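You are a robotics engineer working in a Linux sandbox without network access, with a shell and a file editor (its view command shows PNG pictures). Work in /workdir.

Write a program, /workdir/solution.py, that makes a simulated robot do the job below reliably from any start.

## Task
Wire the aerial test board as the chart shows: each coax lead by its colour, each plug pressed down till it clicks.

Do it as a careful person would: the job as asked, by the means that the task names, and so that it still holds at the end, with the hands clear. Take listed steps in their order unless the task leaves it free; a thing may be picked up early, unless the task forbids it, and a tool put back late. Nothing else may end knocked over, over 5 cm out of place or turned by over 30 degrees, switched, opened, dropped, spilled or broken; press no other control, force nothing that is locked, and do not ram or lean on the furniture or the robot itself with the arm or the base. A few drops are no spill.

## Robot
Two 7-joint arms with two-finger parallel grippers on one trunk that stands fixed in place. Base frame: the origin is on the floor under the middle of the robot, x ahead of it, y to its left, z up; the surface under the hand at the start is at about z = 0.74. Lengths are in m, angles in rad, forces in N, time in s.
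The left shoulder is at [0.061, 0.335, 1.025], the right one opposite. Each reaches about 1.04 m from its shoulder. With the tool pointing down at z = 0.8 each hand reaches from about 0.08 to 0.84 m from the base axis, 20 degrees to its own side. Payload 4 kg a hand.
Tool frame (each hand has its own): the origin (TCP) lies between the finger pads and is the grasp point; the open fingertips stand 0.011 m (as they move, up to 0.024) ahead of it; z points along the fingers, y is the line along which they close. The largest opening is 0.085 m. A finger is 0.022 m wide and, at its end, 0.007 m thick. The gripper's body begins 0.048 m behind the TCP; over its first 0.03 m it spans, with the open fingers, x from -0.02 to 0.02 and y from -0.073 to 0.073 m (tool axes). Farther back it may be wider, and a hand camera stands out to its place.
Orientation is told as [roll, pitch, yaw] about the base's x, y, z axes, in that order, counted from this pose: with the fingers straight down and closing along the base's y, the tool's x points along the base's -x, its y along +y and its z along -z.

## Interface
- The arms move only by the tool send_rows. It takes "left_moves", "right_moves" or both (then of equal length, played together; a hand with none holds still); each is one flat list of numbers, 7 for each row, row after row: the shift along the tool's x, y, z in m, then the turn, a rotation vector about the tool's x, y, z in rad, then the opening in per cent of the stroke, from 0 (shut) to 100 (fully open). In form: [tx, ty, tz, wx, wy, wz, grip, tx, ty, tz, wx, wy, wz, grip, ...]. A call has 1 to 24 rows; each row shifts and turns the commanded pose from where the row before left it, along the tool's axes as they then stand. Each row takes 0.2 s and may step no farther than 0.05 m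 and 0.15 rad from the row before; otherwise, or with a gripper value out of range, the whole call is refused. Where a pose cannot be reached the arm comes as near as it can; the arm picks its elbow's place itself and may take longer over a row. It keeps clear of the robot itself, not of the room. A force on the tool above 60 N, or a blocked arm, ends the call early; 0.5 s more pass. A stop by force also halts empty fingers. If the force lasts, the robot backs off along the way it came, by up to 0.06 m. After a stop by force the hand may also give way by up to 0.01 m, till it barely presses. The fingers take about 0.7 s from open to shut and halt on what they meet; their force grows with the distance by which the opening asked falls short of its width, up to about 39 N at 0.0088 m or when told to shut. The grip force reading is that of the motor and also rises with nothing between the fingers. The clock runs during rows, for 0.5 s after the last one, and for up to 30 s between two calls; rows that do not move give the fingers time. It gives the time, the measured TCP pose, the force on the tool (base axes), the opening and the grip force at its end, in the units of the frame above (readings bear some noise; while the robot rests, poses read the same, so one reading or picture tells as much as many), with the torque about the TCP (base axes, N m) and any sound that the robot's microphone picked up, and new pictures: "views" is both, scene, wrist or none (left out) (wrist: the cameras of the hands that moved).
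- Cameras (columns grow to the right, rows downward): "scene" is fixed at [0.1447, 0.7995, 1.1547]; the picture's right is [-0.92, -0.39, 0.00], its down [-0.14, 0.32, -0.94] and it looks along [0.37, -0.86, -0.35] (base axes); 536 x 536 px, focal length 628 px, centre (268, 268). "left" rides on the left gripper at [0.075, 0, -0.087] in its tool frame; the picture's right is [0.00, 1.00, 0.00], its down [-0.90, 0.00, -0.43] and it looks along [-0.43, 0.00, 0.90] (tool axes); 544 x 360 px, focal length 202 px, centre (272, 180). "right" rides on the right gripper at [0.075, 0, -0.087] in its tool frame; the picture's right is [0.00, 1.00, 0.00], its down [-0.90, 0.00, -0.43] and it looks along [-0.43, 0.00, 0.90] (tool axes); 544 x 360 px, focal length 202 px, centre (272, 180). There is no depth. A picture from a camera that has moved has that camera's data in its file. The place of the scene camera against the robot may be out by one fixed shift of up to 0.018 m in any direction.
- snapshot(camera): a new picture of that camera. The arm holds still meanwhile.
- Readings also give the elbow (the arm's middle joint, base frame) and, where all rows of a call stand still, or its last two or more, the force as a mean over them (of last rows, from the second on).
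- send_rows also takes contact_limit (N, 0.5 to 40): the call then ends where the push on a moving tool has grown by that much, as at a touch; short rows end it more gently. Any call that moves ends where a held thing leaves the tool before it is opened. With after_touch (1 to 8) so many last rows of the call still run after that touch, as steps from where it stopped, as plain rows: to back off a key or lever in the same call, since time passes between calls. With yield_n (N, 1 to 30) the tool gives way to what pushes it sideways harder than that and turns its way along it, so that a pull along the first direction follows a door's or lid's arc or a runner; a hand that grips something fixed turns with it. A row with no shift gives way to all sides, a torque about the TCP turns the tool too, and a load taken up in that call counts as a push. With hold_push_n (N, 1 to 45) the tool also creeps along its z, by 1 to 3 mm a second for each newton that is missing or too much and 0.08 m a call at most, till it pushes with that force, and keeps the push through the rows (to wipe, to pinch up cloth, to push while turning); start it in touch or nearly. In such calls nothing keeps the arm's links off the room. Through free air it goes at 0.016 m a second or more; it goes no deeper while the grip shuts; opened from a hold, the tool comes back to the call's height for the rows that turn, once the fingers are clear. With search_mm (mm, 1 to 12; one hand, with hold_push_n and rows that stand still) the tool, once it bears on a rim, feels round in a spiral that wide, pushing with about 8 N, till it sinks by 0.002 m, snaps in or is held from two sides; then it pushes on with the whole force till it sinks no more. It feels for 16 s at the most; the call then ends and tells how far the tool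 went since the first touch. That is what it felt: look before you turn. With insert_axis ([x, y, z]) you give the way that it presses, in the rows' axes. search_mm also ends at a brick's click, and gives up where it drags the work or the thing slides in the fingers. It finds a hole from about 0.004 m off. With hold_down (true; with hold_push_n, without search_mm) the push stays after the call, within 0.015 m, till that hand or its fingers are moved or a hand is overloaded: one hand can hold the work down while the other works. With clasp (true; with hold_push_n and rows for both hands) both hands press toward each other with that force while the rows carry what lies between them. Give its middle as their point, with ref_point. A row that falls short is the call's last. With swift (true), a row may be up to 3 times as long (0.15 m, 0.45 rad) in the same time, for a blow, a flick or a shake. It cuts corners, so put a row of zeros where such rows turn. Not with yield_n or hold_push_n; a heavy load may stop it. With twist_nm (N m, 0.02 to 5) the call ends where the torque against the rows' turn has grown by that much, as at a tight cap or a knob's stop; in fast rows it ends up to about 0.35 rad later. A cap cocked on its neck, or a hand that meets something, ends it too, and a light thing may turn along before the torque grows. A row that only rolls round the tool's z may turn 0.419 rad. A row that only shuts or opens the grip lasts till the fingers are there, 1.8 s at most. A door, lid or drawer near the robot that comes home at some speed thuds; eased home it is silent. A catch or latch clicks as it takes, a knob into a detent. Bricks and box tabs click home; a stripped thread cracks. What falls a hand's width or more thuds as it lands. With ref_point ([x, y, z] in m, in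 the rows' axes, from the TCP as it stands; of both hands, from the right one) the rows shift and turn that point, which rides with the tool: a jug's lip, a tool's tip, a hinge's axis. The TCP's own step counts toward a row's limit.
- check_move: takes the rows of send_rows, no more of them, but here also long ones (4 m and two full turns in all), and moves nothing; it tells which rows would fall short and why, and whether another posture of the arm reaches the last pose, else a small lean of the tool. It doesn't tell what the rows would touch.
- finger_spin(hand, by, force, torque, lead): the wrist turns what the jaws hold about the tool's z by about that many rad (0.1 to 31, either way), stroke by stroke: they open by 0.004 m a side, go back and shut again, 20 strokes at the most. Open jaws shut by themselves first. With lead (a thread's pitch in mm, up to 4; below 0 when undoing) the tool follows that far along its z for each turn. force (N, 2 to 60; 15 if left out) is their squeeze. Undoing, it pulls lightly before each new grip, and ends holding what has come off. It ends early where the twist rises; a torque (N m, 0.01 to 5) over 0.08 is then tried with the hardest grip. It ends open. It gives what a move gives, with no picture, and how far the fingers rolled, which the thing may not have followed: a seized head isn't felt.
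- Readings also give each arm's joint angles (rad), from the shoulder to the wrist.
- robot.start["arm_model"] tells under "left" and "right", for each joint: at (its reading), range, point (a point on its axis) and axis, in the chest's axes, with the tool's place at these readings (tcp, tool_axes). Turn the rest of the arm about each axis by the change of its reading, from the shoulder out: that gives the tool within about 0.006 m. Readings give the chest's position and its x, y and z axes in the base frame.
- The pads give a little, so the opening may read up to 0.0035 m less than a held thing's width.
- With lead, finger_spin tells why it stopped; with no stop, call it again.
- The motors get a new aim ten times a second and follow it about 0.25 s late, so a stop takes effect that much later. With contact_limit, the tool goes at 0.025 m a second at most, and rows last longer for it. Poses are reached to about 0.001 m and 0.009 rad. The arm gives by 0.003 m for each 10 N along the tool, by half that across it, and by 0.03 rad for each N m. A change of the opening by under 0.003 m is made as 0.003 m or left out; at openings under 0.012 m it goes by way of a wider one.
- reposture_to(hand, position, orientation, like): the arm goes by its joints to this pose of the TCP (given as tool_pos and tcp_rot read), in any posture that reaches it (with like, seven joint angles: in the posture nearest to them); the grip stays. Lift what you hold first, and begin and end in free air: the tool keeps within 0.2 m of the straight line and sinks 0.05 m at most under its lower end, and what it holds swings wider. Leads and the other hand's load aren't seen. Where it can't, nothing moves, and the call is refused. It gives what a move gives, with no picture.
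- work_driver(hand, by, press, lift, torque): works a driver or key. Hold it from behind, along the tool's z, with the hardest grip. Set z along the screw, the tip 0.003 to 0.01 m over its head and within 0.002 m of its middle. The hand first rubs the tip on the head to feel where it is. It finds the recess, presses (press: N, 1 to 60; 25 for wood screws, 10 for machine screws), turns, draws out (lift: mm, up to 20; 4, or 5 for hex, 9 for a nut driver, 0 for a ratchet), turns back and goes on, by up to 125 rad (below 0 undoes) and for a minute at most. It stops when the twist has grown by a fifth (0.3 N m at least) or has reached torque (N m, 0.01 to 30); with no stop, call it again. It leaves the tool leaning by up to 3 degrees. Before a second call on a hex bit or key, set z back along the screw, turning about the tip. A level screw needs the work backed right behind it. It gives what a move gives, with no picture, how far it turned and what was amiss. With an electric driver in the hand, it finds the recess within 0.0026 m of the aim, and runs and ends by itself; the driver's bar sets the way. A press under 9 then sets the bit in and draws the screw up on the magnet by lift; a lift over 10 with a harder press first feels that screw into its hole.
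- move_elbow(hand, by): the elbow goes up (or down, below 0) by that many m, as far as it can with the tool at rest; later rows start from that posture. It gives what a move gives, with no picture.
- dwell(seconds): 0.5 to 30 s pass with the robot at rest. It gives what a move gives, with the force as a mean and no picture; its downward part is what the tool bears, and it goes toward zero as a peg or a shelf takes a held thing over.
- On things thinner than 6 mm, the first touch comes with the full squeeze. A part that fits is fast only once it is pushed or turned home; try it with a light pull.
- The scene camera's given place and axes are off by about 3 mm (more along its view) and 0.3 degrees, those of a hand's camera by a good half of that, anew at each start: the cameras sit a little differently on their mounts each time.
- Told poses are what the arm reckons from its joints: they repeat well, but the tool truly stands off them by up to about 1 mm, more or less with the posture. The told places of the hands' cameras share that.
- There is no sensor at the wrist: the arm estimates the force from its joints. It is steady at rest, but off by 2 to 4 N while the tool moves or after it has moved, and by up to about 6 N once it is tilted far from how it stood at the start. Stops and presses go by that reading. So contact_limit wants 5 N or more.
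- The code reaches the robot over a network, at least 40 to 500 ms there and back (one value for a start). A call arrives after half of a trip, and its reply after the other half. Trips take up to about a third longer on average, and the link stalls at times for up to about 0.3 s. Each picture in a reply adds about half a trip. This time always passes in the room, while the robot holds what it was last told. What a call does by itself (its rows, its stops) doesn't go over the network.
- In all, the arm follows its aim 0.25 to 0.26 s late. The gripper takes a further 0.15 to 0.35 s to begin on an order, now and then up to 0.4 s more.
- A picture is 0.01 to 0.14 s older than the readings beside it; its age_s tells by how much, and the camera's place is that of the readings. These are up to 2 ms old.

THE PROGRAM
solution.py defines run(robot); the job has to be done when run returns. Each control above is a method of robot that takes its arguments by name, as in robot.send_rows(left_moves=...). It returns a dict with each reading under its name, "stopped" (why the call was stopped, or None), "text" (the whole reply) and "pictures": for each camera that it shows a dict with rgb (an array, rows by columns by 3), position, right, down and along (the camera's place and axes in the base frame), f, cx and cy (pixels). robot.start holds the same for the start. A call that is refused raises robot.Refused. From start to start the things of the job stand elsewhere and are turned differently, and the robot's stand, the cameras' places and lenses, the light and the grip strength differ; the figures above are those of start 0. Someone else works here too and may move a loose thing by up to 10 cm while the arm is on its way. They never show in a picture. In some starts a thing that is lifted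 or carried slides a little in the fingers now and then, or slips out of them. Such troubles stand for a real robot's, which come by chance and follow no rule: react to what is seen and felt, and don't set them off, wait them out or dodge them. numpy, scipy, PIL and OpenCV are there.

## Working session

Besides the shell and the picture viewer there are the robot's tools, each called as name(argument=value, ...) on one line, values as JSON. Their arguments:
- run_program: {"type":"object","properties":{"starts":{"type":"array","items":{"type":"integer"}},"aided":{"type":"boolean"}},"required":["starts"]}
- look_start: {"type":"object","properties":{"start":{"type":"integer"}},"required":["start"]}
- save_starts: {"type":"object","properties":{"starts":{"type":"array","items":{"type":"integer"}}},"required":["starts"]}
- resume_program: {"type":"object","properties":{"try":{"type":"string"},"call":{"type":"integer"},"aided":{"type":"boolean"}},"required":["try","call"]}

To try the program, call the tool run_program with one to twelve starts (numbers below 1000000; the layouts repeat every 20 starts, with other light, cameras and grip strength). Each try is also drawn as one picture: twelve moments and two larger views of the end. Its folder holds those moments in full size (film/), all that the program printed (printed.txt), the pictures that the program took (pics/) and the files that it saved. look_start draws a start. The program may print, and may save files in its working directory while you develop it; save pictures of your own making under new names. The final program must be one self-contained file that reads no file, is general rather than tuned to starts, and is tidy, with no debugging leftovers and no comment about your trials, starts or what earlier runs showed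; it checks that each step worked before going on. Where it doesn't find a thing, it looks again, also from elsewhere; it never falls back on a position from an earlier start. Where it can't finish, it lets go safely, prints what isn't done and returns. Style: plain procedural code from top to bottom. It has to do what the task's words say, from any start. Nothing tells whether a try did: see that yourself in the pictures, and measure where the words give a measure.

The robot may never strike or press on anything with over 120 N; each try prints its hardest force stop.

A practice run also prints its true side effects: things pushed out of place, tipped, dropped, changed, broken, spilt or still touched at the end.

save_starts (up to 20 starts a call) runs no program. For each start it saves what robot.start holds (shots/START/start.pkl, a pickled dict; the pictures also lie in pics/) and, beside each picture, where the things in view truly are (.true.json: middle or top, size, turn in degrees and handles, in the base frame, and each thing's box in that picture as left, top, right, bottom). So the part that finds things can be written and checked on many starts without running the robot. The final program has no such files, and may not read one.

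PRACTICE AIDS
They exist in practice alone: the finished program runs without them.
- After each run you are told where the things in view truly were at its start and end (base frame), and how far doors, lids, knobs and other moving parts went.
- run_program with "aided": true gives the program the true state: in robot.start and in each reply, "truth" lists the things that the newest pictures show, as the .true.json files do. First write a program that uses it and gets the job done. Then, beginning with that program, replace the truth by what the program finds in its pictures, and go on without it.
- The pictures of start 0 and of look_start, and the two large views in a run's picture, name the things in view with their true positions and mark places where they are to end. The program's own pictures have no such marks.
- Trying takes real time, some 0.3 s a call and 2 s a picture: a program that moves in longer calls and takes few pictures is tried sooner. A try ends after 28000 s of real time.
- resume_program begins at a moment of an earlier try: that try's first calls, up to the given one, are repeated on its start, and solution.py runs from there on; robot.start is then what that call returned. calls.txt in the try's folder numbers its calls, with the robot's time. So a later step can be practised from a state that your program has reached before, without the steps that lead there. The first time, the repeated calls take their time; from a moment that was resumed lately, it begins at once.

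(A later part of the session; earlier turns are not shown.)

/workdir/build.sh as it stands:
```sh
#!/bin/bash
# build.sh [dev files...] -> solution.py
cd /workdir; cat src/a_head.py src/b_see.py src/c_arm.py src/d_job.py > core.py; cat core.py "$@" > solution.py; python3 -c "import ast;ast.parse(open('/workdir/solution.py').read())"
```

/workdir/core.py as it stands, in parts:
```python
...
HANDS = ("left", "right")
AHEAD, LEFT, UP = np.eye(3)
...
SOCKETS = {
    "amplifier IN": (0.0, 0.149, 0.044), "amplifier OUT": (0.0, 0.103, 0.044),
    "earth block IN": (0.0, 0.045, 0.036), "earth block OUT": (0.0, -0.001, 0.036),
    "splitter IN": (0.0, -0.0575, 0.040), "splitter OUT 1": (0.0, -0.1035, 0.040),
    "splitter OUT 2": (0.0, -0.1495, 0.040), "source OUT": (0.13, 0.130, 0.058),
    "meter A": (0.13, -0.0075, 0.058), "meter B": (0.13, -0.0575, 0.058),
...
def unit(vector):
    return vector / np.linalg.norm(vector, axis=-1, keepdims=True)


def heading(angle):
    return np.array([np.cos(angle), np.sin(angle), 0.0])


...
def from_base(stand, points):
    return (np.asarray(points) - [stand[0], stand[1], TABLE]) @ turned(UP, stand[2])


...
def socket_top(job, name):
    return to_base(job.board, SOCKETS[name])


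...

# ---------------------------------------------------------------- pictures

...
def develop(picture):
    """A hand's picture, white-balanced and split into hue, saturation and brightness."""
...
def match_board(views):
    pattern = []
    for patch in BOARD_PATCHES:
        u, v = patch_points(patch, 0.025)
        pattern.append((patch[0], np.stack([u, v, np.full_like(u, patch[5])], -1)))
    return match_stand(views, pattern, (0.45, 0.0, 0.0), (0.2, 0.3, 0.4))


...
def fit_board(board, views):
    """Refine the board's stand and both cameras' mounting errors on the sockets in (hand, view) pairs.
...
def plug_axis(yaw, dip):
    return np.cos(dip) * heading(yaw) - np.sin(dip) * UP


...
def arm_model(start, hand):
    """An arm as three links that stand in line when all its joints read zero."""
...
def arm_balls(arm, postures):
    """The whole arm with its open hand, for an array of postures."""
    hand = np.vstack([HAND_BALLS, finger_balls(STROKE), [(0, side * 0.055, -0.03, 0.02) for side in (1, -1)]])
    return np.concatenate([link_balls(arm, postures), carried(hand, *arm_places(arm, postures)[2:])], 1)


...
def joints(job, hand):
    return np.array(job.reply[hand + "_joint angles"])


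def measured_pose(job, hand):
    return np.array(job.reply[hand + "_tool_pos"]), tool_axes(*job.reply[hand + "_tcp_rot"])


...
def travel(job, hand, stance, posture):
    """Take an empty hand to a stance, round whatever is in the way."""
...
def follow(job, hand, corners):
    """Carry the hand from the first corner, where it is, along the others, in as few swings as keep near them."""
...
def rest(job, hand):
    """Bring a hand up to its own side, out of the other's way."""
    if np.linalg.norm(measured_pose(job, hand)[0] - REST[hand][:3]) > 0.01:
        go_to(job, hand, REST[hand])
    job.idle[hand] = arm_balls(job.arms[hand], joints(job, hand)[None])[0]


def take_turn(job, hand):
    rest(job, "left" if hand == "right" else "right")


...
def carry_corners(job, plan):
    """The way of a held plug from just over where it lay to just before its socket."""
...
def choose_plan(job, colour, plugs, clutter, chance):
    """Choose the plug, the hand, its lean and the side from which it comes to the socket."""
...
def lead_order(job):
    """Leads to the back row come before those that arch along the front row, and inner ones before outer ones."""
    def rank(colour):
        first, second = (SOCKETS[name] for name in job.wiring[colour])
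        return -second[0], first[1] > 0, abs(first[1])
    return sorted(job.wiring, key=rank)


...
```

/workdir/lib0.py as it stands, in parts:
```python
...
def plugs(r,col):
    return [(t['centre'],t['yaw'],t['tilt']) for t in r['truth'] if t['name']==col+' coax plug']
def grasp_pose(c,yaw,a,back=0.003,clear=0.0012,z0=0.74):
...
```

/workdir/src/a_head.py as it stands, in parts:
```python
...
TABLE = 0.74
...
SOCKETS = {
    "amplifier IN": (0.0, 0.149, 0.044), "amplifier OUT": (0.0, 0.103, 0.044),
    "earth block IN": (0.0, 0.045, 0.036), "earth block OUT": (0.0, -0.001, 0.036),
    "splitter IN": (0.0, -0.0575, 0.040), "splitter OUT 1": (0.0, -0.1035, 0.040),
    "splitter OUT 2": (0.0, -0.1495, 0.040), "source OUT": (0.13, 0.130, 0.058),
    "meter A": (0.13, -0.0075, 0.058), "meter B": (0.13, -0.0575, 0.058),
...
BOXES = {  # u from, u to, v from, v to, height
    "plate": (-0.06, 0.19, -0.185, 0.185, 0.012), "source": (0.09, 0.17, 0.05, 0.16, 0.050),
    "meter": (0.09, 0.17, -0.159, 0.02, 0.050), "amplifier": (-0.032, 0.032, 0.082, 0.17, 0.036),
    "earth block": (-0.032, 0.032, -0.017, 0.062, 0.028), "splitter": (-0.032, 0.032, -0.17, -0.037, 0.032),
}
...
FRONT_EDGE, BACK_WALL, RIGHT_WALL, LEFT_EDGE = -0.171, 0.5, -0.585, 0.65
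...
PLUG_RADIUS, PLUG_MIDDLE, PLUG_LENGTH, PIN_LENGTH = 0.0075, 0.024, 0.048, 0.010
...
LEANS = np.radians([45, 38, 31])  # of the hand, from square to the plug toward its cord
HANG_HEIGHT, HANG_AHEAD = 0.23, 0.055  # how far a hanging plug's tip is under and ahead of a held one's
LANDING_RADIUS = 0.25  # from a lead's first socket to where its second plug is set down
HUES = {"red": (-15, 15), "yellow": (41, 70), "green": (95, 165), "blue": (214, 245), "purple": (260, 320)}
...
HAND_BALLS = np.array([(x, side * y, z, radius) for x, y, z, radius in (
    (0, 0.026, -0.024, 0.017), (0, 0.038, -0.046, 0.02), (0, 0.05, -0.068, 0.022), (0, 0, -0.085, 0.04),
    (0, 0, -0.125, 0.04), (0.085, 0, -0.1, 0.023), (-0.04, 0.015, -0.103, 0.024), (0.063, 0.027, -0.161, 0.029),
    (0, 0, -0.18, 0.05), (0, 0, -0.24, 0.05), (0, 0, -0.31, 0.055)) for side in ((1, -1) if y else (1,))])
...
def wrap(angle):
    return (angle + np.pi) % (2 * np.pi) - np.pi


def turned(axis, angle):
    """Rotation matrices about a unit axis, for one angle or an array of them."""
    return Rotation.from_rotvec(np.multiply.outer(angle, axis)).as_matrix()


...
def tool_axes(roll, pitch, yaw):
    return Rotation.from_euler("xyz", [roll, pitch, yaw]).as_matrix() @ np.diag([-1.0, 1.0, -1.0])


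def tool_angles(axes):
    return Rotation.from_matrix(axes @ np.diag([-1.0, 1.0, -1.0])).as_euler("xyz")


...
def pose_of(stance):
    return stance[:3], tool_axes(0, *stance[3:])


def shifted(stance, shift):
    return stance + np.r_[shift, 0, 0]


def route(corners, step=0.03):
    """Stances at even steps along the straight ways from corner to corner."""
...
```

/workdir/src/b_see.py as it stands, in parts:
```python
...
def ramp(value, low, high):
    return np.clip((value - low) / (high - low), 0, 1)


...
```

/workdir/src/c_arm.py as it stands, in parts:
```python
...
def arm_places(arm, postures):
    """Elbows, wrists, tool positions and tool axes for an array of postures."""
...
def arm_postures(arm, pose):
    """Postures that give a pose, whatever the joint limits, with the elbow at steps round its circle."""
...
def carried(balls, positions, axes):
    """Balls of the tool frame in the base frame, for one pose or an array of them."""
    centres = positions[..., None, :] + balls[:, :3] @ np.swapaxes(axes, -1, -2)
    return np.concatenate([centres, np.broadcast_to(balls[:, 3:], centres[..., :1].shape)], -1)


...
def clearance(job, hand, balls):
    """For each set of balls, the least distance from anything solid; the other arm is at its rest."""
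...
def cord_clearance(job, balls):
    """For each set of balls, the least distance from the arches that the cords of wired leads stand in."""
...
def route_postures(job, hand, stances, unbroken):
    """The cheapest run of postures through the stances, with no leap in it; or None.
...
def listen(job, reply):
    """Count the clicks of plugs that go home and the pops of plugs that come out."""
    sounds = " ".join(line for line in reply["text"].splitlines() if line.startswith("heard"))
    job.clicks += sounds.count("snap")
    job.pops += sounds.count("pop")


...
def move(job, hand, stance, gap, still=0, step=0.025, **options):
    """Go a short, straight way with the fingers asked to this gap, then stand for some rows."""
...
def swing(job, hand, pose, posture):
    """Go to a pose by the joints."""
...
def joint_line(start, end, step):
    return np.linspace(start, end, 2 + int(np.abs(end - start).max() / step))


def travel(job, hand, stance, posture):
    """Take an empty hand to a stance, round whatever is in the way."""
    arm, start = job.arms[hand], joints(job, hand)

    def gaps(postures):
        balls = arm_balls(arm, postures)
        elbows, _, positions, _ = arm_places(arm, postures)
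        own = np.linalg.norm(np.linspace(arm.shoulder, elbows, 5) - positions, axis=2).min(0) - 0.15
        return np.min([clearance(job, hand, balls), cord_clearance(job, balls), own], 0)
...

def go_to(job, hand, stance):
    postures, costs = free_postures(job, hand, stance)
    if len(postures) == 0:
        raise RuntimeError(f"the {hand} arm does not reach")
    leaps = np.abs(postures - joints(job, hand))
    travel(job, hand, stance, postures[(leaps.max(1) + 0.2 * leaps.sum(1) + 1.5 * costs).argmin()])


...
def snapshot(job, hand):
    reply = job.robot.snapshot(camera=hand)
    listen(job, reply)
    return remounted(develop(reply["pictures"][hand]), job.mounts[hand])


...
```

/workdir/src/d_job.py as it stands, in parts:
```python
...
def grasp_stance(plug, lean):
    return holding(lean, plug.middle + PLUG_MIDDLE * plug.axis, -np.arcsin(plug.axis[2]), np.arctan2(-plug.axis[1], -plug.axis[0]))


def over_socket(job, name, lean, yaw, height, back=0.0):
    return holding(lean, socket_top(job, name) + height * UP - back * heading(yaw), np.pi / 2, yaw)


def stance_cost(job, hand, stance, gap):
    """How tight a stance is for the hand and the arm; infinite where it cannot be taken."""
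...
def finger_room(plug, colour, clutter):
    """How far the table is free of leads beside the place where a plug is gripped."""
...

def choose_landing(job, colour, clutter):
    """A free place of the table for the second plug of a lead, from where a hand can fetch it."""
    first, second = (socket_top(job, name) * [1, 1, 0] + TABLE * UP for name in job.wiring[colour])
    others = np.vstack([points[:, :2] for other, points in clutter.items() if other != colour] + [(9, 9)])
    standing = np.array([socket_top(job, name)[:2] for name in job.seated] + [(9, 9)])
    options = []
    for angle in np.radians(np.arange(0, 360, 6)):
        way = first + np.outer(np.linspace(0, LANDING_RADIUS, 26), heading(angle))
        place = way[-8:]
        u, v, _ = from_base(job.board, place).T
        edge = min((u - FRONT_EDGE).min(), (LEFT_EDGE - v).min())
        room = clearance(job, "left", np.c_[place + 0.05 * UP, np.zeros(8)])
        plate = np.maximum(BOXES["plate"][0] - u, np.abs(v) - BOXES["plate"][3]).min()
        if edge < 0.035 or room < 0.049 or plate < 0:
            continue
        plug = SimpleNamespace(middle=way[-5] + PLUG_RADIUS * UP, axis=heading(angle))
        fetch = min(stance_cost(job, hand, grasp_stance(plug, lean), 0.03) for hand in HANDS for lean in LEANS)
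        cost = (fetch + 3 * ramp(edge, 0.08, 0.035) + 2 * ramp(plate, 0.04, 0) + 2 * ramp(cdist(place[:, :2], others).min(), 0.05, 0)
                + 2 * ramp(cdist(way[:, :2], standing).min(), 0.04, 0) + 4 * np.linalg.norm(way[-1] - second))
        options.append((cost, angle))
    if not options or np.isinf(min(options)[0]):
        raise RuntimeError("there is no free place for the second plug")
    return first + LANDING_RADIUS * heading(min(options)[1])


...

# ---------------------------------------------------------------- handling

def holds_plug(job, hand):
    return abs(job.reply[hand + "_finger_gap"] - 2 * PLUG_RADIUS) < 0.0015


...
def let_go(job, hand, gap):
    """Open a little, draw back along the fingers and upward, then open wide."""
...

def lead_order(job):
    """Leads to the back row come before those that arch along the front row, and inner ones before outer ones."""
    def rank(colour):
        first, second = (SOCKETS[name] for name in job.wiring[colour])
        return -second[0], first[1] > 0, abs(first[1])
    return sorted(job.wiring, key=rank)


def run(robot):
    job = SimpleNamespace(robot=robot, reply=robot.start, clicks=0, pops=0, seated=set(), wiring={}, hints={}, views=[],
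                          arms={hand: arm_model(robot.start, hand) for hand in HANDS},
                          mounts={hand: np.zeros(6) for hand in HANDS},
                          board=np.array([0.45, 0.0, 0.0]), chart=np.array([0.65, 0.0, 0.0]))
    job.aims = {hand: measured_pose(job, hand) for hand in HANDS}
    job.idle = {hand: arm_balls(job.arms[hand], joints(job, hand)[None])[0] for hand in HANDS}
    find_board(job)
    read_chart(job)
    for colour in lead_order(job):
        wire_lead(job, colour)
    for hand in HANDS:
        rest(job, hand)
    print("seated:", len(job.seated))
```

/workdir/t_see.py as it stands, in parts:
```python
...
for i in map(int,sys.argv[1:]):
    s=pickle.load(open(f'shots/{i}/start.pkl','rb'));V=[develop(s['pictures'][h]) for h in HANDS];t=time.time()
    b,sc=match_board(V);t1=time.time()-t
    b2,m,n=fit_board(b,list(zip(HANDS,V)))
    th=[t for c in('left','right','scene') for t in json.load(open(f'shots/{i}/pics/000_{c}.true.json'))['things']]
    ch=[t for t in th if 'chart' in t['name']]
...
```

```bash
cd /workdir; cat > t_plan.py <<'EOF'
from core import *
import core,pickle,time,json,sys
np.set_printoptions(precision=3,suppress=True,linewidth=170)
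W={'red': ['amplifier OUT', 'splitter IN'], 'yellow': ['earth block IN', 'source OUT'], 'green': ['amplifier IN', 'earth block OUT'], 'blue': ['splitter OUT 1','meter A'], 'purple': ['splitter OUT 2','meter B']}
class Fake:
    class Refused(Exception): pass
    def __init__(s,st): s.start=st; s.r=dict(st); s.t=0; s.n=0
    def reposture_to(s,hand,position,orientation,like):
        s.t+=1+np.abs(np.array(like)-s.r[hand+'_joint angles']).max()/0.33; s.n+=1
        s.r=dict(s.r); s.r[hand+'_joint angles']=like; s.r[hand+'_tool_pos']=position; s.r[hand+'_tcp_rot']=orientation; return s.r
def mkjob(i):
    st=pickle.load(open(f'shots/{i}/start.pkl','rb'));robot=Fake(st)
    job = SimpleNamespace(robot=robot, reply=robot.start, clicks=0, pops=0, seated=set(), wiring=W, hints={}, views=[],arms={hand: arm_model(robot.start, hand) for hand in HANDS})
    job.aims = {hand: measured_pose(job, hand) for hand in HANDS}
    job.idle = {hand: arm_balls(job.arms[hand], joints(job, hand)[None])[0] for hand in HANDS}
    V=[develop(st['pictures'][h]) for h in HANDS];job.board=fit_board(match_board(V)[0],list(zip(HANDS,V)))[0]
    th=[t for c in('left','right','scene') for t in json.load(open(f'shots/{i}/pics/000_{c}.true.json'))['things']]
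    ch=[t for t in th if 'chart' in t['name']]
    job.chart=job.board+[0.22,0,0]
    if ch: y=np.radians(ch[0]['yaw']+90);job.chart=np.r_[(ch[0]['centre']-0.096*heading(y))[:2],y]
    P={c:{tuple(t['centre']):t for t in th if t['name']==c+' coax plug'} for c in W}
    P={c:[SimpleNamespace(middle=np.array(t['centre'])+[0,0,0.0005],axis=plug_axis(np.radians(t['yaw']-90),np.radians(90-t['tilt'])),score=0.9) for t in P[c].values()] for c in W}
    return job,P
if __name__=='__main__':
  for i in map(int,sys.argv[1:]):
    job,P=mkjob(i);print('start',i,job.board,job.chart-job.board)
    for h in HANDS: rest(job,h)
    for c in lead_order(job):
        pl=P[c]
        for k in range(2):
            t=time.time();t0=job.robot.t;n0=job.robot.n
            try:
                if not pl: raise RuntimeError('unseen')
                plan=choose_plan(job,c,pl,{o:np.zeros((0,3)) for o in W},lambda:0);t1=time.time()-t
                take_turn(job,plan.hand);travel(job,plan.hand,plan.hover,plan.posture);ta=job.robot.t-t0
                cs=carry_corners(job,plan);follow(job,plan.hand,cs)
                L=None if plan.landing is None else from_base(job.board,plan.landing)[:2]
                print(' ',c,k,plan.hand,'cost %.1f lean %.0f gyaw %.0f yaw %.0f'%(plan.cost,*np.degrees([plan.lean,plan.hover[4],plan.yaw])),'land',L,'cpu %.1f %.1f'%(t1,time.time()-t),'sim %.0f %.0f n%d'%(ta,job.robot.t-t0,job.robot.n-n0))
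                if k==0:
                    d=unit((plan.landing-socket_top(job,plan.socket))*[1,1,0]);pl=[SimpleNamespace(middle=plan.landing-0.035*d+0.0075*UP,axis=d,score=.9)]
            except RuntimeError as e: print(' ',c,k,'FAIL',e);pl=[]
            job.seated.add(W[c][k])
EOF
python3 t_plan.py 0 1
```

```text
start 0 [ 0.471 -0.086 -0.002] [ 0.213  0.016 -0.016]
  blue 0 right cost 0.9 lean 38 gyaw -3 yaw -45 land [ 0.168 -0.289] cpu 0.5 0.5 sim 7 25 n9
  blue 1 right cost 3.4 lean 38 gyaw 132 yaw -60 land None cpu 0.3 0.8 sim 15 27 n9
  purple 0 FAIL no hand can bring the plug to its socket
  purple 1 FAIL unseen
  yellow 0 left cost 0.6 lean 45 gyaw 6 yaw 15 land [0.026 0.294] cpu 0.6 0.7 sim 13 29 n10
  yellow 1 left cost 0.6 lean 31 gyaw -96 yaw -90 land None cpu 0.4 0.5 sim 10 18 n7
  red 0 left cost 0.9 lean 38 gyaw -24 yaw 0 land [0.147 0.306] cpu 0.7 1.0 sim 14 32 n10
  red 1 FAIL the left arm has no free way
  green 0 FAIL the left arm has no free way
  green 1 FAIL unseen
start 1 [ 0.417 -0.035 -0.001] [ 0.223 -0.046 -0.069]
  blue 0 right cost 0.8 lean 45 gyaw -5 yaw -45 land [ 0.168 -0.289] cpu 0.5 0.5 sim 6 25 n9
  blue 1 left cost 2.9 lean 31 gyaw 132 yaw -120 land None cpu 0.3 0.4 sim 23 33 n12
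  purple 0 right cost 5.8 lean 45 gyaw 20 yaw -90 land [ 0.186 -0.317] cpu 0.5 0.6 sim 14 31 n11
  purple 1 FAIL the right arm has no free way
  yellow 0 left cost 0.8 lean 45 gyaw 1 yaw 30 land [0.026 0.294] cpu 0.6 0.7 sim 17 34 n11
  yellow 1 left cost 0.6 lean 31 gyaw -96 yaw -90 land None cpu 0.4 1.3 sim 25 34 n11
  red 0 left cost 1.5 lean 45 gyaw 13 yaw 15 land [0.147 0.305] cpu 0.6 0.8 sim 14 30 n10
  red 1 FAIL the left arm has no free way
  green 0 FAIL the left arm has no free way
  green 1 FAIL unseen
```

```bash
cd /workdir; cat > t_p2.py <<'EOF'
from t_plan import *
job,P=mkjob(int(sys.argv[1]))
for h in HANDS: rest(job,h)
np.set_printoptions(precision=1)
yaws=np.radians(np.arange(-135,136,15));print(np.degrees(yaws))
for c in lead_order(job):
    for h in HANDS:
        print(c,h,'grasp',np.array([[stance_cost(job,h,grasp_stance(p,l),0.03) for l in LEANS] for p in P[c]]).tolist().__repr__()[:0],np.array([[stance_cost(job,h,grasp_stance(p,l),0.03) for l in LEANS] for p in P[c]]).ravel())
    for s in W[c]:
        for h in HANDS:
            if (h=='left')!=(c in('blue','purple')) or s=='meter A':
              for l in LEANS[::2]:
                print('  ',s[:14].ljust(14),h[0],'%.0f'%np.degrees(l),np.array([stance_cost(job,h,over_socket(job,s,l,y,-0.012),0.03) for y in yaws]))
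        job.seated.add(s)
EOF
python3 t_p2.py 0
```

```text
[-135. -120. -105.  -90.  -75.  -60.  -45.  -30.  -15.    0.   15.   30.   45.   60.   75.   90.  105.  120.  135.]
blue left grasp  [inf inf inf inf inf inf]
blue right grasp  [0. 0. 0. 0. 0. 0.]
   splitter OUT 1 r 45 [2.2 1.5 0.  0.  0.  0.  0.  0.2 inf inf inf inf inf 0.6 0.  0.  0.  0.  0. ]
   splitter OUT 1 r 31 [inf inf inf inf inf 1.6 0.9 1.1 inf inf inf inf inf 1.5 0.9 0.9 0.9 0.9 1.1]
   meter A        l 45 [inf 0.1 0.3 0.3 0.3 0.  0.  0.  0.  0.  0.  inf 2.  inf inf inf inf inf inf]
   meter A        l 31 [inf inf inf inf inf 1.6 inf inf 1.8 1.8 inf inf inf inf inf inf inf inf inf]
   meter A        r 45 [inf inf inf 0.8 0.3 0.  0.  0.  0.  0.  0.1 inf 2.  0.  0.3 0.3 0.3 0.5 inf]
   meter A        r 31 [inf inf inf inf inf 1.6 inf inf 1.8 1.9 inf inf inf 1.3 inf inf inf inf inf]
purple left grasp  [inf inf 1.7 inf 2.1 0.5]
purple right grasp  [inf inf 1.7 inf 1.9 0.5]
   splitter OUT 2 r 45 [inf inf inf 4.3 inf inf inf inf inf inf inf inf inf 0.4 0.  0.  0.  0.  0. ]
   splitter OUT 2 r 31 [inf inf inf inf inf inf inf inf inf inf inf inf inf 1.3 0.9 0.9 0.9 0.9 0.9]
   meter B        r 45 [inf inf inf 3.  inf inf inf inf 4.3 3.3 inf inf 2.5 0.  0.  0.  0.  0.5 inf]
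   meter B        r 31 [inf inf inf inf inf inf inf inf 2.8 inf inf inf inf 0.9 0.4 0.2 0.4 inf inf]
yellow left grasp  [0. 0. 0. 0. 0. 0.]
yellow right grasp  [inf inf 0.3 inf 0.5 0. ]
   earth block IN l 45 [inf 1.5 0.6 0.4 0.6 0.2 0.4 0.3 0.  0.  0.  0.  0.  0.  2.5 inf inf inf inf]
   earth block IN l 31 [inf inf inf inf inf 2.4 2.2 2.  1.4 1.2 1.2 1.2 1.2 2.1 inf inf inf inf inf]
   source OUT     l 45 [inf 0.  0.  0.  0.  0.  0.  0.  0.  0.  0.1 inf 1.4 1.1 4.3 inf inf inf inf]
   source OUT     l 31 [inf 0.9 0.2 0.  0.2 0.2 0.2 1.  inf inf inf inf inf 4.2 inf inf inf inf inf]
red left grasp  [0.4 0.  0.  0.2 0.  0. ]
red right grasp  [inf inf inf inf inf inf]
   amplifier OUT  l 45 [0.  0.  0.  0.  0.  0.4 0.8 0.8 0.4 0.1 0.9 1.8 inf inf 3.1 3.1 inf inf inf]
   amplifier OUT  l 31 [1.3 0.5 0.5 0.5 0.6 1.3 inf inf 1.4 0.6 0.9 inf inf inf inf inf inf inf inf]
   splitter IN    l 45 [3.  5.5 5.6 inf 2.  1.  0.5 0.  0.  0.7 1.7 inf inf inf inf inf inf inf inf]
   splitter IN    l 31 [inf inf inf inf inf inf 2.2 0.9 0.9 0.9 1.4 inf inf inf inf inf inf inf inf]
green left grasp  [0. 0. 0. 0. 0. 0.]
green right grasp  [inf inf inf inf inf inf]
   amplifier IN   l 45 [0.  0.  0.  0.  0.1 0.6 inf inf 1.  1.1 1.7 inf inf inf inf 6.3 inf inf inf]
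   amplifier IN   l 31 [0.5 0.5 0.5 0.5 0.6 1.5 inf inf inf 1.1 1.4 inf inf inf inf inf inf inf inf]
   earth block OU l 45 [inf inf inf inf inf inf inf inf 1.7 0.7 1.3 inf inf inf inf inf inf inf inf]
   earth block OU l 31 [inf inf inf inf inf inf inf inf 1.4 1.2 1.2 inf inf inf inf inf inf inf inf]
```

```bash
cd /workdir; python3 - <<'EOF'
s=open('src/d_job.py').read()
a=s.index('def choose_landing');b=s.index('# ---------------------------------------------------------------- handling')
s=s[:a]+'''def seat_costs(job, hand, lean, name):
    """What it costs to come to a socket with each of the yaws."""
    return np.array([stance_cost(job, hand, over_socket(job, name, lean, yaw, -PIN_LENGTH - 0.002), 0.03)
                     + stance_cost(job, hand, over_socket(job, name, lean, yaw, 0.035, 0.05), 0.015) / 2 for yaw in YAWS])


def cord_costs(bearings):
    """What it costs, by yaw and bearing, that the cord has to leave the socket past the hand."""
    return 3 * ramp(-np.cos(np.subtract.outer(YAWS, bearings)), 0.3, 1)


def landing_costs(job, colour, clutter):
    """What it costs to set the second plug down at each of the bearings from the first socket, and to fetch it."""
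    first, second = job.wiring[colour]
    foot = socket_top(job, first) * [1, 1, 0] + TABLE * UP
    others = np.vstack([points[:, :2] for other, points in clutter.items() if other != colour] + [(9, 9)])
    standing = np.array([socket_top(job, name)[:2] for name in job.seated] + [(9, 9)])
    later = SimpleNamespace(**{**vars(job), "seated": job.seated | {first}})
    seats = {(hand, lean): seat_costs(later, hand, lean, second) for hand in HANDS for lean in LEANS}
    costs = np.full(len(BEARINGS), np.inf)
    for index, bearing in enumerate(BEARINGS):
        way = foot + np.outer(np.linspace(0, LANDING_RADIUS, 26), heading(bearing))
        place = way[-8:]
        u, v, _ = from_base(job.board, place).T
        edge = min((u - FRONT_EDGE).min(), (LEFT_EDGE - v).min())
        plate = np.maximum(BOXES["plate"][0] - u, np.abs(v) - BOXES["plate"][3]).min()
        if edge < 0.035 or plate < 0 or clearance(job, "left", np.c_[place + 0.05 * UP, np.zeros(8)]) < 0.049:
            continue
        plug = SimpleNamespace(middle=way[-5] + PLUG_RADIUS * UP, axis=heading(bearing))
        fetch = min(stance_cost(later, hand, grasp_stance(plug, lean), 0.03) + (seat + 0.5 * np.abs(wrap(YAWS - bearing - np.pi))).min()
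                    for (hand, lean), seat in seats.items())
        costs[index] = (fetch + 3 * ramp(edge, 0.08, 0.035) + 2 * ramp(plate, 0.04, 0)
                        + 2 * ramp(cdist(place[:, :2], others).min(), 0.05, 0) + ramp(cdist(way[:, :2], standing).min(), 0.04, 0))
    return costs


def carry_corners(job, plan):
    """The way of a held plug from just over where it lay to just before its socket."""
    lean, grasp = plan.lean, grasp_stance(plan.plug, plan.lean)
    yaw = grasp[4] + wrap(plan.yaw - grasp[4])
    lifted, arrived = shifted(grasp, 0.04 * UP), over_socket(job, plan.socket, lean, yaw, 0.035, 0.05)
    if plan.landing is not None:
        raised = np.r_[plan.plug.middle[:2] - 0.02 * heading(grasp[4]), TABLE + HANG_HEIGHT + 0.07, 0, grasp[4]]
        hanging = np.r_[plan.landing - HANG_AHEAD * heading(yaw) + HANG_HEIGHT * UP, 0, yaw]
        return [lifted, raised, shifted(hanging, 0.07 * UP), shifted(hanging, -0.01 * UP),
                over_socket(job, plan.socket, lean, yaw, 0.075, 0.05), arrived]
    anchor = socket_top(job, plan.anchor)
    start, end = (unit((stance[:3] - anchor) * [1, 1, 0]) for stance in (lifted, arrived))
    past = anchor + (0.13 if start @ end > 0 else 0.09) * unit(start + end)
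    return [lifted, np.r_[past[:2], TABLE + 0.14, 0, (grasp[4] + yaw) / 2], arrived]


def choose_plan(job, colour, plugs, clutter, chance):
    """Choose the plug, the hand, its lean, the side from which it comes to the socket and the other plug's place."""
    socket, other = sorted(job.wiring[colour], key=lambda name: name in job.seated)
    top = socket_top(job, socket)
    if other in job.seated:
        toward = socket_top(job, other) - top
        cords, landings = cord_costs(np.arctan2(toward[1], toward[0])), [None] * len(YAWS)
    else:
        table = cord_costs(BEARINGS) + landing_costs(job, colour, clutter) + [chance() for _ in BEARINGS]
        cords = table.min(1)
        landings = [np.r_[top[:2], TABLE] + LANDING_RADIUS * heading(bearing) for bearing in BEARINGS[table.argmin(1)]]
    options = []
    for hand in HANDS:
        for lean in LEANS:
            seats = seat_costs(job, hand, lean, socket) + cords
            for plug in plugs:
                grasp, room = grasp_stance(plug, lean), finger_room(plug, colour, clutter)
                gap = np.clip(2 * (room - 0.009), 0.023, 0.032)
                cost = (stance_cost(job, hand, grasp, gap) + 4 * ramp(room, 0.024, 0.014) + 5 * (1 - plug.score)
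                        + 2 * abs(plug.axis[2]) + chance())
                options += [SimpleNamespace(cost=cost + seat + 0.5 * abs(wrap(yaw - grasp[4])) + chance(), hand=hand, lean=lean,
                                            plug=plug, gap=gap, socket=socket, anchor=other, yaw=yaw, landing=landing)
                            for yaw, seat, landing in zip(YAWS, seats, landings) if np.isfinite(cost + seat)]
    for plan in sorted(options, key=lambda plan: plan.cost)[:60]:
        grasp, corners = grasp_stance(plan.plug, plan.lean), carry_corners(job, plan)
        body = np.array([carried(HAND_BALLS, *pose_of(stance)) for stance in route(corners)])
        if clearance(job, plan.hand, body).min() < 0.015:
            continue
        plan.hover = shifted(grasp, 0.07 * UP)
        seat = over_socket(job, socket, plan.lean, corners[-1][4], -PIN_LENGTH)
        postures = route_postures(job, plan.hand, route([plan.hover, grasp] + corners + [seat], 0.04), False)
        if postures is not None:
            plan.posture = postures[0]
            return plan
    raise RuntimeError("no hand can bring the plug to its socket")


'''+s[b:]
a=s.index('def lead_order');b=s.index('def run(')
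s=s[:a]+'''def lead_order(job):
    """From right to left, first the leads to the back row, then those that arch over them along the front row."""
    places = {colour: np.array([SOCKETS[name] for name in ends]) for colour, ends in job.wiring.items()}
    return sorted(places, key=lambda colour: (-places[colour][:, 0].max(), places[colour][:, 1].min()))


'''+s[b:]
open('src/d_job.py','w').write(s)
s=open('src/a_head.py').read()
s=s.replace('''HANG_HEIGHT, HANG_AHEAD = 0.23, 0.055  # how far a hanging plug's tip is under and ahead of a held one's
''','''YAWS, BEARINGS = np.radians(np.arange(-135, 136, 15)), np.radians(np.arange(0, 360, 6))
HANG_HEIGHT, HANG_AHEAD = 0.30, 0.07  # how far a hanging plug's tip is under and ahead of the upright hand
''')
open('src/a_head.py','w').write(s)
s=open('t_plan.py').read()
s=s.replace('''def mkjob''','''    def send_rows(s,**k):
        h=list(k)[0][:-6];p,R=np.array(s.r[h+'_tool_pos']),tool_axes(*s.r[h+'_tcp_rot'])
        for r in np.reshape(k[h+'_moves'],(-1,7)): p=p+R@r[:3];R=R@Rotation.from_rotvec(r[3:6]).as_matrix();s.t+=.2
        Q=arm_postures(arm_model(s.start,h),(p,R));q=Q[np.linalg.norm(Q-s.r[h+'_joint angles'],axis=1).argmin()]
        s.r=dict(s.r); s.r[h+'_joint angles']=q; s.r[h+'_tool_pos']=p; s.r[h+'_tcp_rot']=tool_angles(R); return s.r
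def mkjob''').replace("follow(job,plan.hand,cs)","follow(job,plan.hand,cs);move(job,plan.hand,over_socket(job,plan.socket,plan.lean,plan.yaw,-.01),0);let_go(job,plan.hand,.03)")
s=s.replace("print(' ',c,k,plan.hand,'cost %.1f lean %.0f gyaw %.0f yaw %.0f'%(plan.cost,*np.degrees([plan.lean,plan.hover[4],plan.yaw])),'land',L,'cpu %.1f %.1f'%(t1,time.time()-t),'sim %.0f %.0f n%d'%(ta,job.robot.t-t0,job.robot.n-n0))",
"print(' '+c[0]+plan.hand[0].upper()+'%.1f/%.0f/%.0f>%.0f'%(plan.cost,*np.degrees([plan.lean,plan.hover[4],plan.yaw]))+('' if L is None else '@%.2f'%L[0]),end='')")
s=s.replace("print(' ',c,k,'FAIL',e)","print(' '+c[0]+'FAIL:'+str(e)[:24],end='')").replace("print('start',i,job.board,job.chart-job.board)","print('\\n',i,job.board[:2],end='')")
s+="    print(' T%.0f'%job.robot.t,end='')\n"
open('t_plan.py','w').write(s)
EOF
./build.sh; (python3 t_plan.py 0 1 2 3 4 5 6 7 8 9 > /tmp/a.txt 2>&1 & python3 t_plan.py 10 11 12 13 14 15 16 17 18 19 > /tmp/b.txt 2>&1; wait); cat /tmp/a.txt /tmp/b.txt
```

```text
 0 [ 0.471 -0.086]Traceback (most recent call last):
  File "/workdir/t_plan.py", line 39, in <module>
    plan=choose_plan(job,c,pl,{o:np.zeros((0,3)) for o in W},lambda:0);t1=time.time()-t
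  File "/workdir/core.py", line 936, in choose_plan
    grasp, corners = grasp_stance(plan.plug, plan.lean), carry_corners(job, plan)
                                                         ~~~~~~~~~~~~~^^^^^^^^^^^
  File "/workdir/core.py", line 902, in carry_corners
    raised = np.r_[plan.plug.middle[:2] - 0.02 * heading(grasp[4]), TABLE + HANG_HEIGHT + 0.07, 0, grasp[4]]
                   ~~~~~~~~~~~~~~~~~~~~~^~~~~~~~~~~~~~~~~~~~~~~~~~
ValueError: operands could not be broadcast together with shapes (2,) (3,) 

 10 [ 0.469 -0.085]Traceback (most recent call last):
  File "/workdir/t_plan.py", line 39, in <module>
    plan=choose_plan(job,c,pl,{o:np.zeros((0,3)) for o in W},lambda:0);t1=time.time()-t
  File "/workdir/core.py", line 936, in choose_plan
    grasp, corners = grasp_stance(plan.plug, plan.lean), carry_corners(job, plan)
                                                         ~~~~~~~~~~~~~^^^^^^^^^^^
  File "/workdir/core.py", line 902, in carry_corners
    raised = np.r_[plan.plug.middle[:2] - 0.02 * heading(grasp[4]), TABLE + HANG_HEIGHT + 0.07, 0, grasp[4]]
                   ~~~~~~~~~~~~~~~~~~~~~^~~~~~~~~~~~~~~~~~~~~~~~~~
ValueError: operands could not be broadcast together with shapes (2,) (3,) 
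```

```bash
cd /workdir; sed -i 's/raised = np.r_\[plan.plug.middle\[:2\] - 0.02 \* heading(grasp\[4\]), TABLE/raised = np.r_[plan.plug.middle[:2], TABLE/' src/d_job.py; ./build.sh; wc -l src/*; export OMP_NUM_THREADS=1; (python3 t_plan.py 0 1 2 3 4 5 6 7 8 9 > /tmp/a.txt 2>&1 & python3 t_plan.py 10 11 12 13 14 15 16 17 18 19 > /tmp/b.txt 2>&1; wait); cat /tmp/a.txt /tmp/b.txt
```

```text
  148 src/a_head.py
  290 src/b_see.py
  303 src/c_arm.py
  329 src/d_job.py
 1070 total

 0 [ 0.471 -0.086] pR1.3/38/25>-45@0.00 pR0.8/45/90>105 bR2.3/38/-3>-45@-0.08 bR2.0/38/72>-60 yL0.6/45/6>0@-0.00 yL0.5/31/-90>-90 rL1.4/38/-24>0@-0.08 rL1.0/38/-72>-15 gL3.3/31/33>15@-0.08 gL1.7/38/-72>0 T296
 1 [ 0.417 -0.035] pR1.1/38/20>-45@0.00 pR0.8/45/90>105 bR2.3/45/-5>-45@-0.08 bR2.0/38/72>-60 yL0.7/45/1>15@-0.00 yL0.5/31/-90>-90 rL1.9/45/13>15@-0.08 rL1.1/38/-72>-15 gFAIL:the left arm has no free gFAIL:unseen T245
 2 [ 0.42  -0.035] pR0.8/38/-14>-45@-0.00 pR0.8/45/90>120 bR2.5/38/16>-30@-0.08 bR2.1/38/72>-60 yL0.7/45/2>15@0.00 yL0.5/31/-90>-90 rL1.9/45/10>15@-0.08 rL1.1/38/-72>-15 gFAIL:the left arm has no free gFAIL:unseen T246
 3 [ 0.417 -0.035] pR0.7/38/-19>-45@0.00 pR0.8/45/90>120 bR3.0/38/-16>-45@-0.08 bR2.0/38/72>-60 yL0.6/45/9>15@-0.00 yL0.5/31/-90>-90 rL2.6/31/-4>15@-0.08 rL1.1/38/-72>-15 gL3.9/45/25>-135@-0.08 gL1.8/38/-72>0 T312
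 4 [ 0.371 -0.135] pR1.5/38/-11>-60@-0.08 pR1.2/45/72>120 bR2.7/38/22>-60@-0.08 bR2.5/38/72>-60 yL1.0/38/-18>15@0.00 yL0.5/31/-90>-90 rL2.0/45/8>15@-0.08 rL1.3/38/-72>-15 gL4.0/45/28>15@-0.08 gL2.0/45/-72>0 T306
 5 [0.469 0.014] pR1.0/38/13>-30@-0.00 pR0.8/45/90>120 bR2.5/45/30>-30@-0.08 bL2.1/38/72>-60 yL0.7/45/3>15@0.00 yL0.5/31/-90>-90 rL2.3/45/4>15@-0.08 rR1.0/38/-72>-15 gL3.4/45/3>-75@0.20 gR2.4/38/-144>0 T345
 6 [0.367 0.065] pR0.8/45/-14>-30@-0.00 pR0.8/45/90>120 bFAIL:the right arm has no fre bFAIL:unseen yL0.8/45/20>45@0.00 yL0.6/31/-90>-90 rFAIL:unseen rFAIL:unseen gL3.7/45/-37>-135@-0.08 gR2.1/45/-72>0 T191
 7 [ 0.521 -0.035] pR0.6/45/-33>-30@0.00 pR0.8/45/90>105 bR2.4/38/-1>-30@-0.08 bFAIL:the right arm has no fre yFAIL:no hand can bring the pl yFAIL:unseen rL1.7/45/35>0@-0.08 rL1.0/38/-72>-15 gFAIL:the left arm has no free gFAIL:unseen T169
 8 [0.37  0.014] pR0.8/45/-14>-45@0.00 pR0.8/45/90>120 bR2.2/45/-5>-30@-0.08 bL1.8/38/72>-135 yL0.7/45/16>30@-0.00 yL0.5/31/-90>-90 rL3.0/45/-8>-135@-0.08 rR1.9/45/-72>-15 gL4.7/38/10>-135@-0.08 gL2.8/45/-72>15 T327
 9 [ 0.371 -0.035] pR1.0/38/-2>-45@-0.00 pR0.8/45/90>120 bR2.1/45/-34>-45@-0.08 bR2.2/38/72>-60 yL1.1/45/-28>30@0.00 yL0.5/31/-90>-90 rL2.8/45/-7>15@-0.08 rL1.8/45/-72>-15 gL4.5/45/29>-135@-0.08 gL2.4/45/-72>0 T327
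 10 [ 0.469 -0.085] pR0.8/38/-18>-45@0.00 pR0.8/45/90>120 bR2.9/38/14>-45@-0.08 bR2.0/38/72>-60 yL0.6/45/-8>0@-0.00 yL0.5/31/-90>-90 rL1.3/45/23>0@-0.08 rL1.0/38/-72>-15 gL3.5/31/-22>15@-0.08 gL1.7/38/-72>0 T301
 11 [0.421 0.063] pR0.5/38/-27>-30@-0.00 pR0.8/45/90>120 bR2.1/45/0>-15@-0.08 bL2.2/38/72>-60 yL0.9/38/-12>30@0.00 yL0.5/31/-90>-90 rL3.0/45/9>-135@-0.08 rR1.1/38/-72>-15 gFAIL:the right arm has no fre gFAIL:unseen T249
 12 [ 0.521 -0.085] pR0.6/45/-29>-45@-0.00 pR0.8/45/90>105 bR2.5/45/25>-30@-0.08 bR2.1/38/72>-60 yL0.6/45/-1>0@0.00 yL0.5/31/-90>-90 rL1.1/45/19>0@-0.08 rL1.0/38/-72>-15 gL3.3/31/-12>0@-0.08 gL1.7/38/-72>0 T302
 13 [ 0.421 -0.036] pR0.6/38/-35>-45@-0.00 pR0.8/45/90>120 bR2.7/38/-14>-30@-0.08 bR2.1/38/72>-60 yL0.8/45/-8>15@0.00 yL0.5/31/-90>-90 rL1.9/45/8>15@-0.08 rL1.1/38/-72>-15 gFAIL:the left arm has no free gFAIL:unseen T246
 14 [0.471 0.015] pR1.0/38/25>-30@-0.00 pR0.8/45/90>120 bR2.2/38/-13>-30@-0.08 bL2.1/38/72>-60 yL0.6/38/27>30@0.00 yL0.5/31/-90>-90 rL2.6/38/-22>15@-0.08 rR1.0/38/-72>-15 gL3.4/38/-6>-75@0.20 gR2.4/38/-144>0 T336
 15 [ 0.37  -0.035] pR1.0/38/-6>-45@0.00 pR0.8/45/90>120 bR2.2/38/-28>-45@-0.08 bR2.1/38/72>-60 yL1.0/45/-12>30@-0.00 yL0.5/31/-90>-90 rL2.7/45/6>15@-0.08 rL1.9/45/-72>-15 gL4.3/38/1>-135@-0.08 gL2.5/45/-72>0 T322
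 16 [0.37  0.015] pR1.0/38/8>-45@0.00 pR0.8/45/90>105 bR2.2/45/-3>-30@-0.08 bR2.1/38/72>-60 yL1.0/45/-8>30@-0.00 yL0.5/31/-90>-90 rL3.3/45/19>30@-0.08 rR1.8/45/-72>-15 gL4.6/38/3>-135@-0.08 gL2.7/45/-72>15 T332
 17 [ 0.42  -0.084] pR1.0/38/0>-60@-0.00 pR0.8/45/90>120 bR2.5/38/18>-45@-0.08 bR2.1/38/72>-60 yL0.6/45/25>30@0.00 yL0.5/31/-90>-90 rL1.7/45/28>0@-0.08 rL1.1/38/-72>-15 gFAIL:the left arm has no free gFAIL:unseen T240
 18 [ 0.37  -0.084] pR1.1/38/-9>-60@-0.08 pR1.1/45/72>120 bR2.3/38/-13>-45@-0.08 bL2.3/38/72>-60 yL1.1/45/-29>30@0.00 yL0.5/31/-90>-90 rL2.5/45/-9>15@-0.08 rL1.7/45/-72>-15 gFAIL:the left arm has no free gFAIL:unseen T260
 19 [0.417 0.014] pR0.8/38/-3>-30@-0.00 pR0.8/45/90>120 bR2.5/38/36>-30@-0.08 bR2.1/38/72>-60 yL0.7/38/12>30@0.00 yL0.5/31/-90>-90 rL2.7/45/5>15@-0.08 rR1.1/38/-72>-15 gL3.6/38/-16>-135@-0.08 gR1.9/38/-72>0 T361
```

```bash
cd /workdir; python3 - <<'EOF'
s=open('src/c_arm.py').read()
a=s.index('def travel(');b=s.index('def go_to(')
s=s[:a]+'''def way_flaws(job, hand, way):
    """How much nearer than it should an empty hand comes to solid things, and to cords, on a way by the joints."""
    arm = job.arms[hand]
    line = np.vstack([joint_line(first, last, 0.05) for first, last in zip(way, way[1:])])
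    balls, (elbows, _, positions, _) = arm_balls(arm, line), arm_places(arm, line)
    own = np.linalg.norm(np.linspace(arm.shoulder, elbows, 5) - positions, axis=2).min(0) - 0.15
    from_ends = cdist(positions, positions[[0, -1]])
    return [max(0, (np.minimum(0.035, (gaps[[0, -1]] - 0.005 + 0.1 * from_ends).min(1)) - gaps).max())
            for gaps in (np.minimum(clearance(job, hand, balls), own), cord_clearance(job, balls))]


def travel(job, hand, stance, posture):
    """Take an empty hand to a stance, round whatever is in the way."""
    arm, start = job.arms[hand], joints(job, hand)
    dice = np.random.default_rng(0)
    ways = [np.array([start, posture])]
    for spread in np.linspace(0.1, 0.9, 500):
        way = np.linspace(start, posture, dice.integers(3, 5))
        way[1:-1] += dice.normal(0, spread, 7) + dice.normal(0, spread / 2, way[1:-1].shape)
        way[1:-1] = way[1:-1].clip(arm.limits[:, 0] + 0.15, arm.limits[:, 1] - 0.15)
        ways.append(way)
    best, least = None, np.inf
    for way in sorted(ways, key=lambda way: np.abs(np.diff(way, axis=0)).max(1).sum() + 0.3 * len(way)):
        solid, cords = way_flaws(job, hand, way)
        if solid < 0.01 and 3 * solid + cords < least:
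            best, least = way, 3 * solid + cords
        if least == 0:
            break
    if best is None:
        raise RuntimeError(f"the {hand} arm has no free way")
    stops = np.vstack([joint_line(first, last, 1.1)[1:] for first, last in zip(best, best[1:])])
    for stop, position, axes in zip(stops[:-1], *arm_places(arm, stops)[2:]):
        swing(job, hand, (position, axes), stop)
    swing(job, hand, pose_of(stance), posture)


'''+s[b:]
open('src/c_arm.py','w').write(s)
EOF
cat > dev.py <<'EOF'


# ================================================================ DEV HOOKS
import time as _time, pickle as _pickle, traceback as _tb
np.set_printoptions(precision=4, suppress=True, linewidth=200)
_LOG = open('log.txt', 'w')
_S = SimpleNamespace(t=0, n=0, pic=0, job=None, plan=None, truth=[], t0=_time.time(), colour=None)
WATCH = False
def log(*a): print(f'[{_S.t:6.1f} #{_S.n}]', *a, file=_LOG, flush=True)
def _tp(colour):
    return [(np.array(t['centre']), t['yaw'] - 90, 90 - t['tilt']) for t in _S.truth if t['name'] == colour + ' coax plug']
def _fmt(p): return f'{p.middle} yaw {np.degrees(np.arctan2(p.axis[1], p.axis[0])):.0f} dip {-np.degrees(np.arcsin(p.axis[2])):.0f} score {p.score:.2f}'
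def _err(p, colour):
    T = _tp(colour)
    if not T: return ''
    c, y, d = min(T, key=lambda t: np.linalg.norm(t[0] - p.middle))
    return f' ERR {np.round((p.middle - c) * 1000, 1)} dyaw {np.degrees(wrap(np.arctan2(p.axis[1], p.axis[0]) - np.radians(y))):.0f} truedip {d}'
class _Proxy:
    def __init__(s, robot): s._r = robot; s.start = robot.start; s.Refused = robot.Refused
    def __getattr__(s, name):
        def call(**k):
            try: r = getattr(s._r, name)(**k)
            except s.Refused as e: log('REFUSED', name, e); raise
            _S.n += 1; _S.t = r.get('time_s', _S.t)
            if r.get('pictures'):
                _S.truth = r.get('truth', []); _S.pic += 1
            extra = [l for l in r['text'].split('\n') if l and not l.startswith(('left_', 'right_', 'chest', 'time_s'))]
            h = k.get('hand') or ('left' if 'left_moves' in k else 'right')
            if name == 'snapshot': log('   snap', k['camera'], 'pic', _S.pic, [l for l in extra if 'heard' in l])
            else:
                dq = np.abs(np.array(r[h + '_joint angles']) - k['like']).max() if 'like' in k else 0
                log('  ', name[:4], h[0], r[h + '_tool_pos'], np.degrees(r[h + '_tcp_rot']).round(), 'F', r[h + '_ft_force'], 'gap', r[h + '_finger_gap'], f'dq{dq:.2f}' if dq > .2 else '', ' | '.join(extra)[:230])
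            return r
        return call
def _wrapf(name, before=None, after=None):
    f = globals()[name]
    def g(*a, **k):
        if before: before(*a, **k)
        r = f(*a, **k)
        if after: after(r, *a, **k)
        return r
    globals()[name] = g
def _inhand(job, hand, cam):
    listen(job, job.robot.snapshot(camera=cam)); p, R = measured_pose(job, hand); plan = _S.plan
    st = grasp_stance(plan.plug, plan.lean); want = (plan.plug.middle - st[:3]) @ pose_of(st)[1]
    for c, y, d in _tp(_S.colour):
        if np.linalg.norm(c - p) < 0.04: log('INHAND off', np.round(((c - p) @ R - want) * 1000, 1), 'dip', d, 'want %.0f' % np.degrees(plan.lean - tool_angles(R)[1]))
        else: log('OTHER', c, 'rel', (c - p) @ turned(UP, tool_angles(R)[2]), 'yaw', y, 'dip', d)
def _a_board(r, job): _S.job = job; log('BOARD', job.board, job.mounts)
_wrapf('find_board', after=_a_board)
_wrapf('fit_board', after=lambda r, *a: log('fit_board', r[0], r[2]))
_wrapf('match_chart', after=lambda r, *a: log('match_chart', r, [t for t in _S.truth if 'chart' in t['name']]))
_wrapf('find_plugs', after=lambda r, job, v, c: [log('FOUND', c, _fmt(p) + _err(p, c)) for p in r] or log('FOUND none', c, _tp(c)))
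def _b_seat(job, colour, *a): _S.colour = colour; log('=== SEAT', colour, 'real %.0f' % (_time.time() - _S.t0))
_wrapf('seat_one_plug', before=_b_seat)
def _a_plan(p, job, *a):
    _S.plan = p
    log('PLAN', p.hand, p.socket, 'cost %.1f lean %.0f gyaw %.0f yaw %.0f gap %.3f' % (p.cost, *np.degrees([p.lean, p.hover[4], p.yaw]), p.gap), 'land', p.landing, 'plug', p.plug.middle)
_wrapf('choose_plan', after=_a_plan)
def _a_pick(r, job, c, plan, v):
    log('PICKED', _fmt(plan.plug) + _err(plan.plug, c))
    if WATCH: _inhand(job, plan.hand, plan.hand)
_wrapf('pick_up', after=_a_pick)
def _a_swing(r, job, hand, *a):
    if WATCH and holds_plug(job, hand): _inhand(job, hand, 'scene')
_wrapf('swing', after=_a_swing)
def _b_press(job, plan):
    if WATCH: _inhand(job, plan.hand, plan.hand)
_wrapf('press_home', before=_b_press, after=lambda r, job, plan: log('PRESSED', r, 'off', np.round((measured_pose(job, plan.hand)[0] - over_socket(job, plan.socket, plan.lean, plan.yaw, -PIN_LENGTH)[:3]) * 1000, 1)))
def _a_go(r, job, hand, gap):
    if WATCH: listen(job, job.robot.snapshot(camera='scene')); log('AFTER', _tp(_S.colour))
_wrapf('let_go', after=_a_go)
_print = print
def print(*a, **k):
    if not k: log('PRINT', *a)
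    _print(*a, **k)
_run = run
def run(robot):
    try: _run(_Proxy(robot))
    except Exception: log(_tb.format_exc()); raise
    finally: log('END real %.0f' % (_time.time() - _S.t0))
EOF
cat > x1.py <<'EOF'
WATCH = True
_lo = lead_order
lead_order = lambda job: _lo(job)[:2]
EOF
./build.sh dev.py x1.py
```

```text
(no output)
```

run_program(starts=[0], aided=true)

```text
start 0: the program ran to its end; ended at 1142 s after 580 calls; force stops 0; side effects: none; picture: runs/010_start0/film.png
truly, at the start (base frame, m): yellow coax lead middle [0.466, 0.191, 0.743]; yellow coax plug middle [0.365, 0.203, 0.747], turned -84.0 degrees; yellow coax plug middle [0.369, 0.16, 0.747], turned -84.0 degrees; green coax lead middle [0.573, 0.23, 0.743]; green coax plug middle [0.478, 0.194, 0.747], turned -57.0 degrees; green coax plug middle [0.502, 0.157, 0.747], turned -57.0 degrees; red coax lead middle [0.609, 0.338, 0.743]; red coax plug middle [0.527, 0.399, 0.747], turned -114.0 degrees; red coax plug middle [0.51, 0.358, 0.747], turned -114.0 degrees; blue coax lead middle [0.525, -0.473, 0.743]; blue coax plug middle [0.427, -0.446, 0.747], turned -93.0 degrees; blue coax plug middle [0.425, -0.49, 0.747], turned -93.0 degrees; purple coax lead middle [0.454, -0.272, 0.75]; purple coax plug middle [0.354, -0.245, 0.747], turned -65.0 degrees; purple coax plug middle [0.372, -0.285, 0.747], turned -65.0 degrees; wiring chart middle [0.78, -0.071, 0.873], turned -91.0 degrees
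truly, at the end (base frame, m): yellow coax lead middle [0.466, 0.191, 0.743]; yellow coax plug middle [0.365, 0.203, 0.747], turned -84.0 degrees; yellow coax plug middle [0.369, 0.16, 0.747], turned -84.0 degrees; green coax lead middle [0.573, 0.23, 0.743]; green coax plug middle [0.478, 0.194, 0.747], turned -57.0 degrees; green coax plug middle [0.502, 0.157, 0.747], turned -57.0 degrees; red coax lead middle [0.609, 0.338, 0.743]; red coax plug middle [0.527, 0.399, 0.747], turned -114.0 degrees; red coax plug middle [0.51, 0.358, 0.747], turned -114.0 degrees; blue coax lead middle [0.525, -0.473, 0.743]; blue coax plug middle [0.427, -0.446, 0.747], turned -93.0 degrees; blue coax plug middle [0.425, -0.49, 0.747], turned -93.0 degrees; purple coax lead middle [0.454, -0.272, 0.75]; purple coax plug middle [0.354, -0.245, 0.747], turned -65.0 degrees; purple coax plug middle [0.372, -0.285, 0.747], turned -65.0 degrees
purple lead: no loose plug was found
purple lead: no loose plug was found
purple lead: no loose plug was found
purple lead: no loose plug was found
purple lead: no loose plug was found
blue lead: no loose plug was found
blue lead: no loose plug was found
blue lead: no loose plug was found
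blue lead: no loose plug was found
blue lead: no loose plug was found
seated: 0
```

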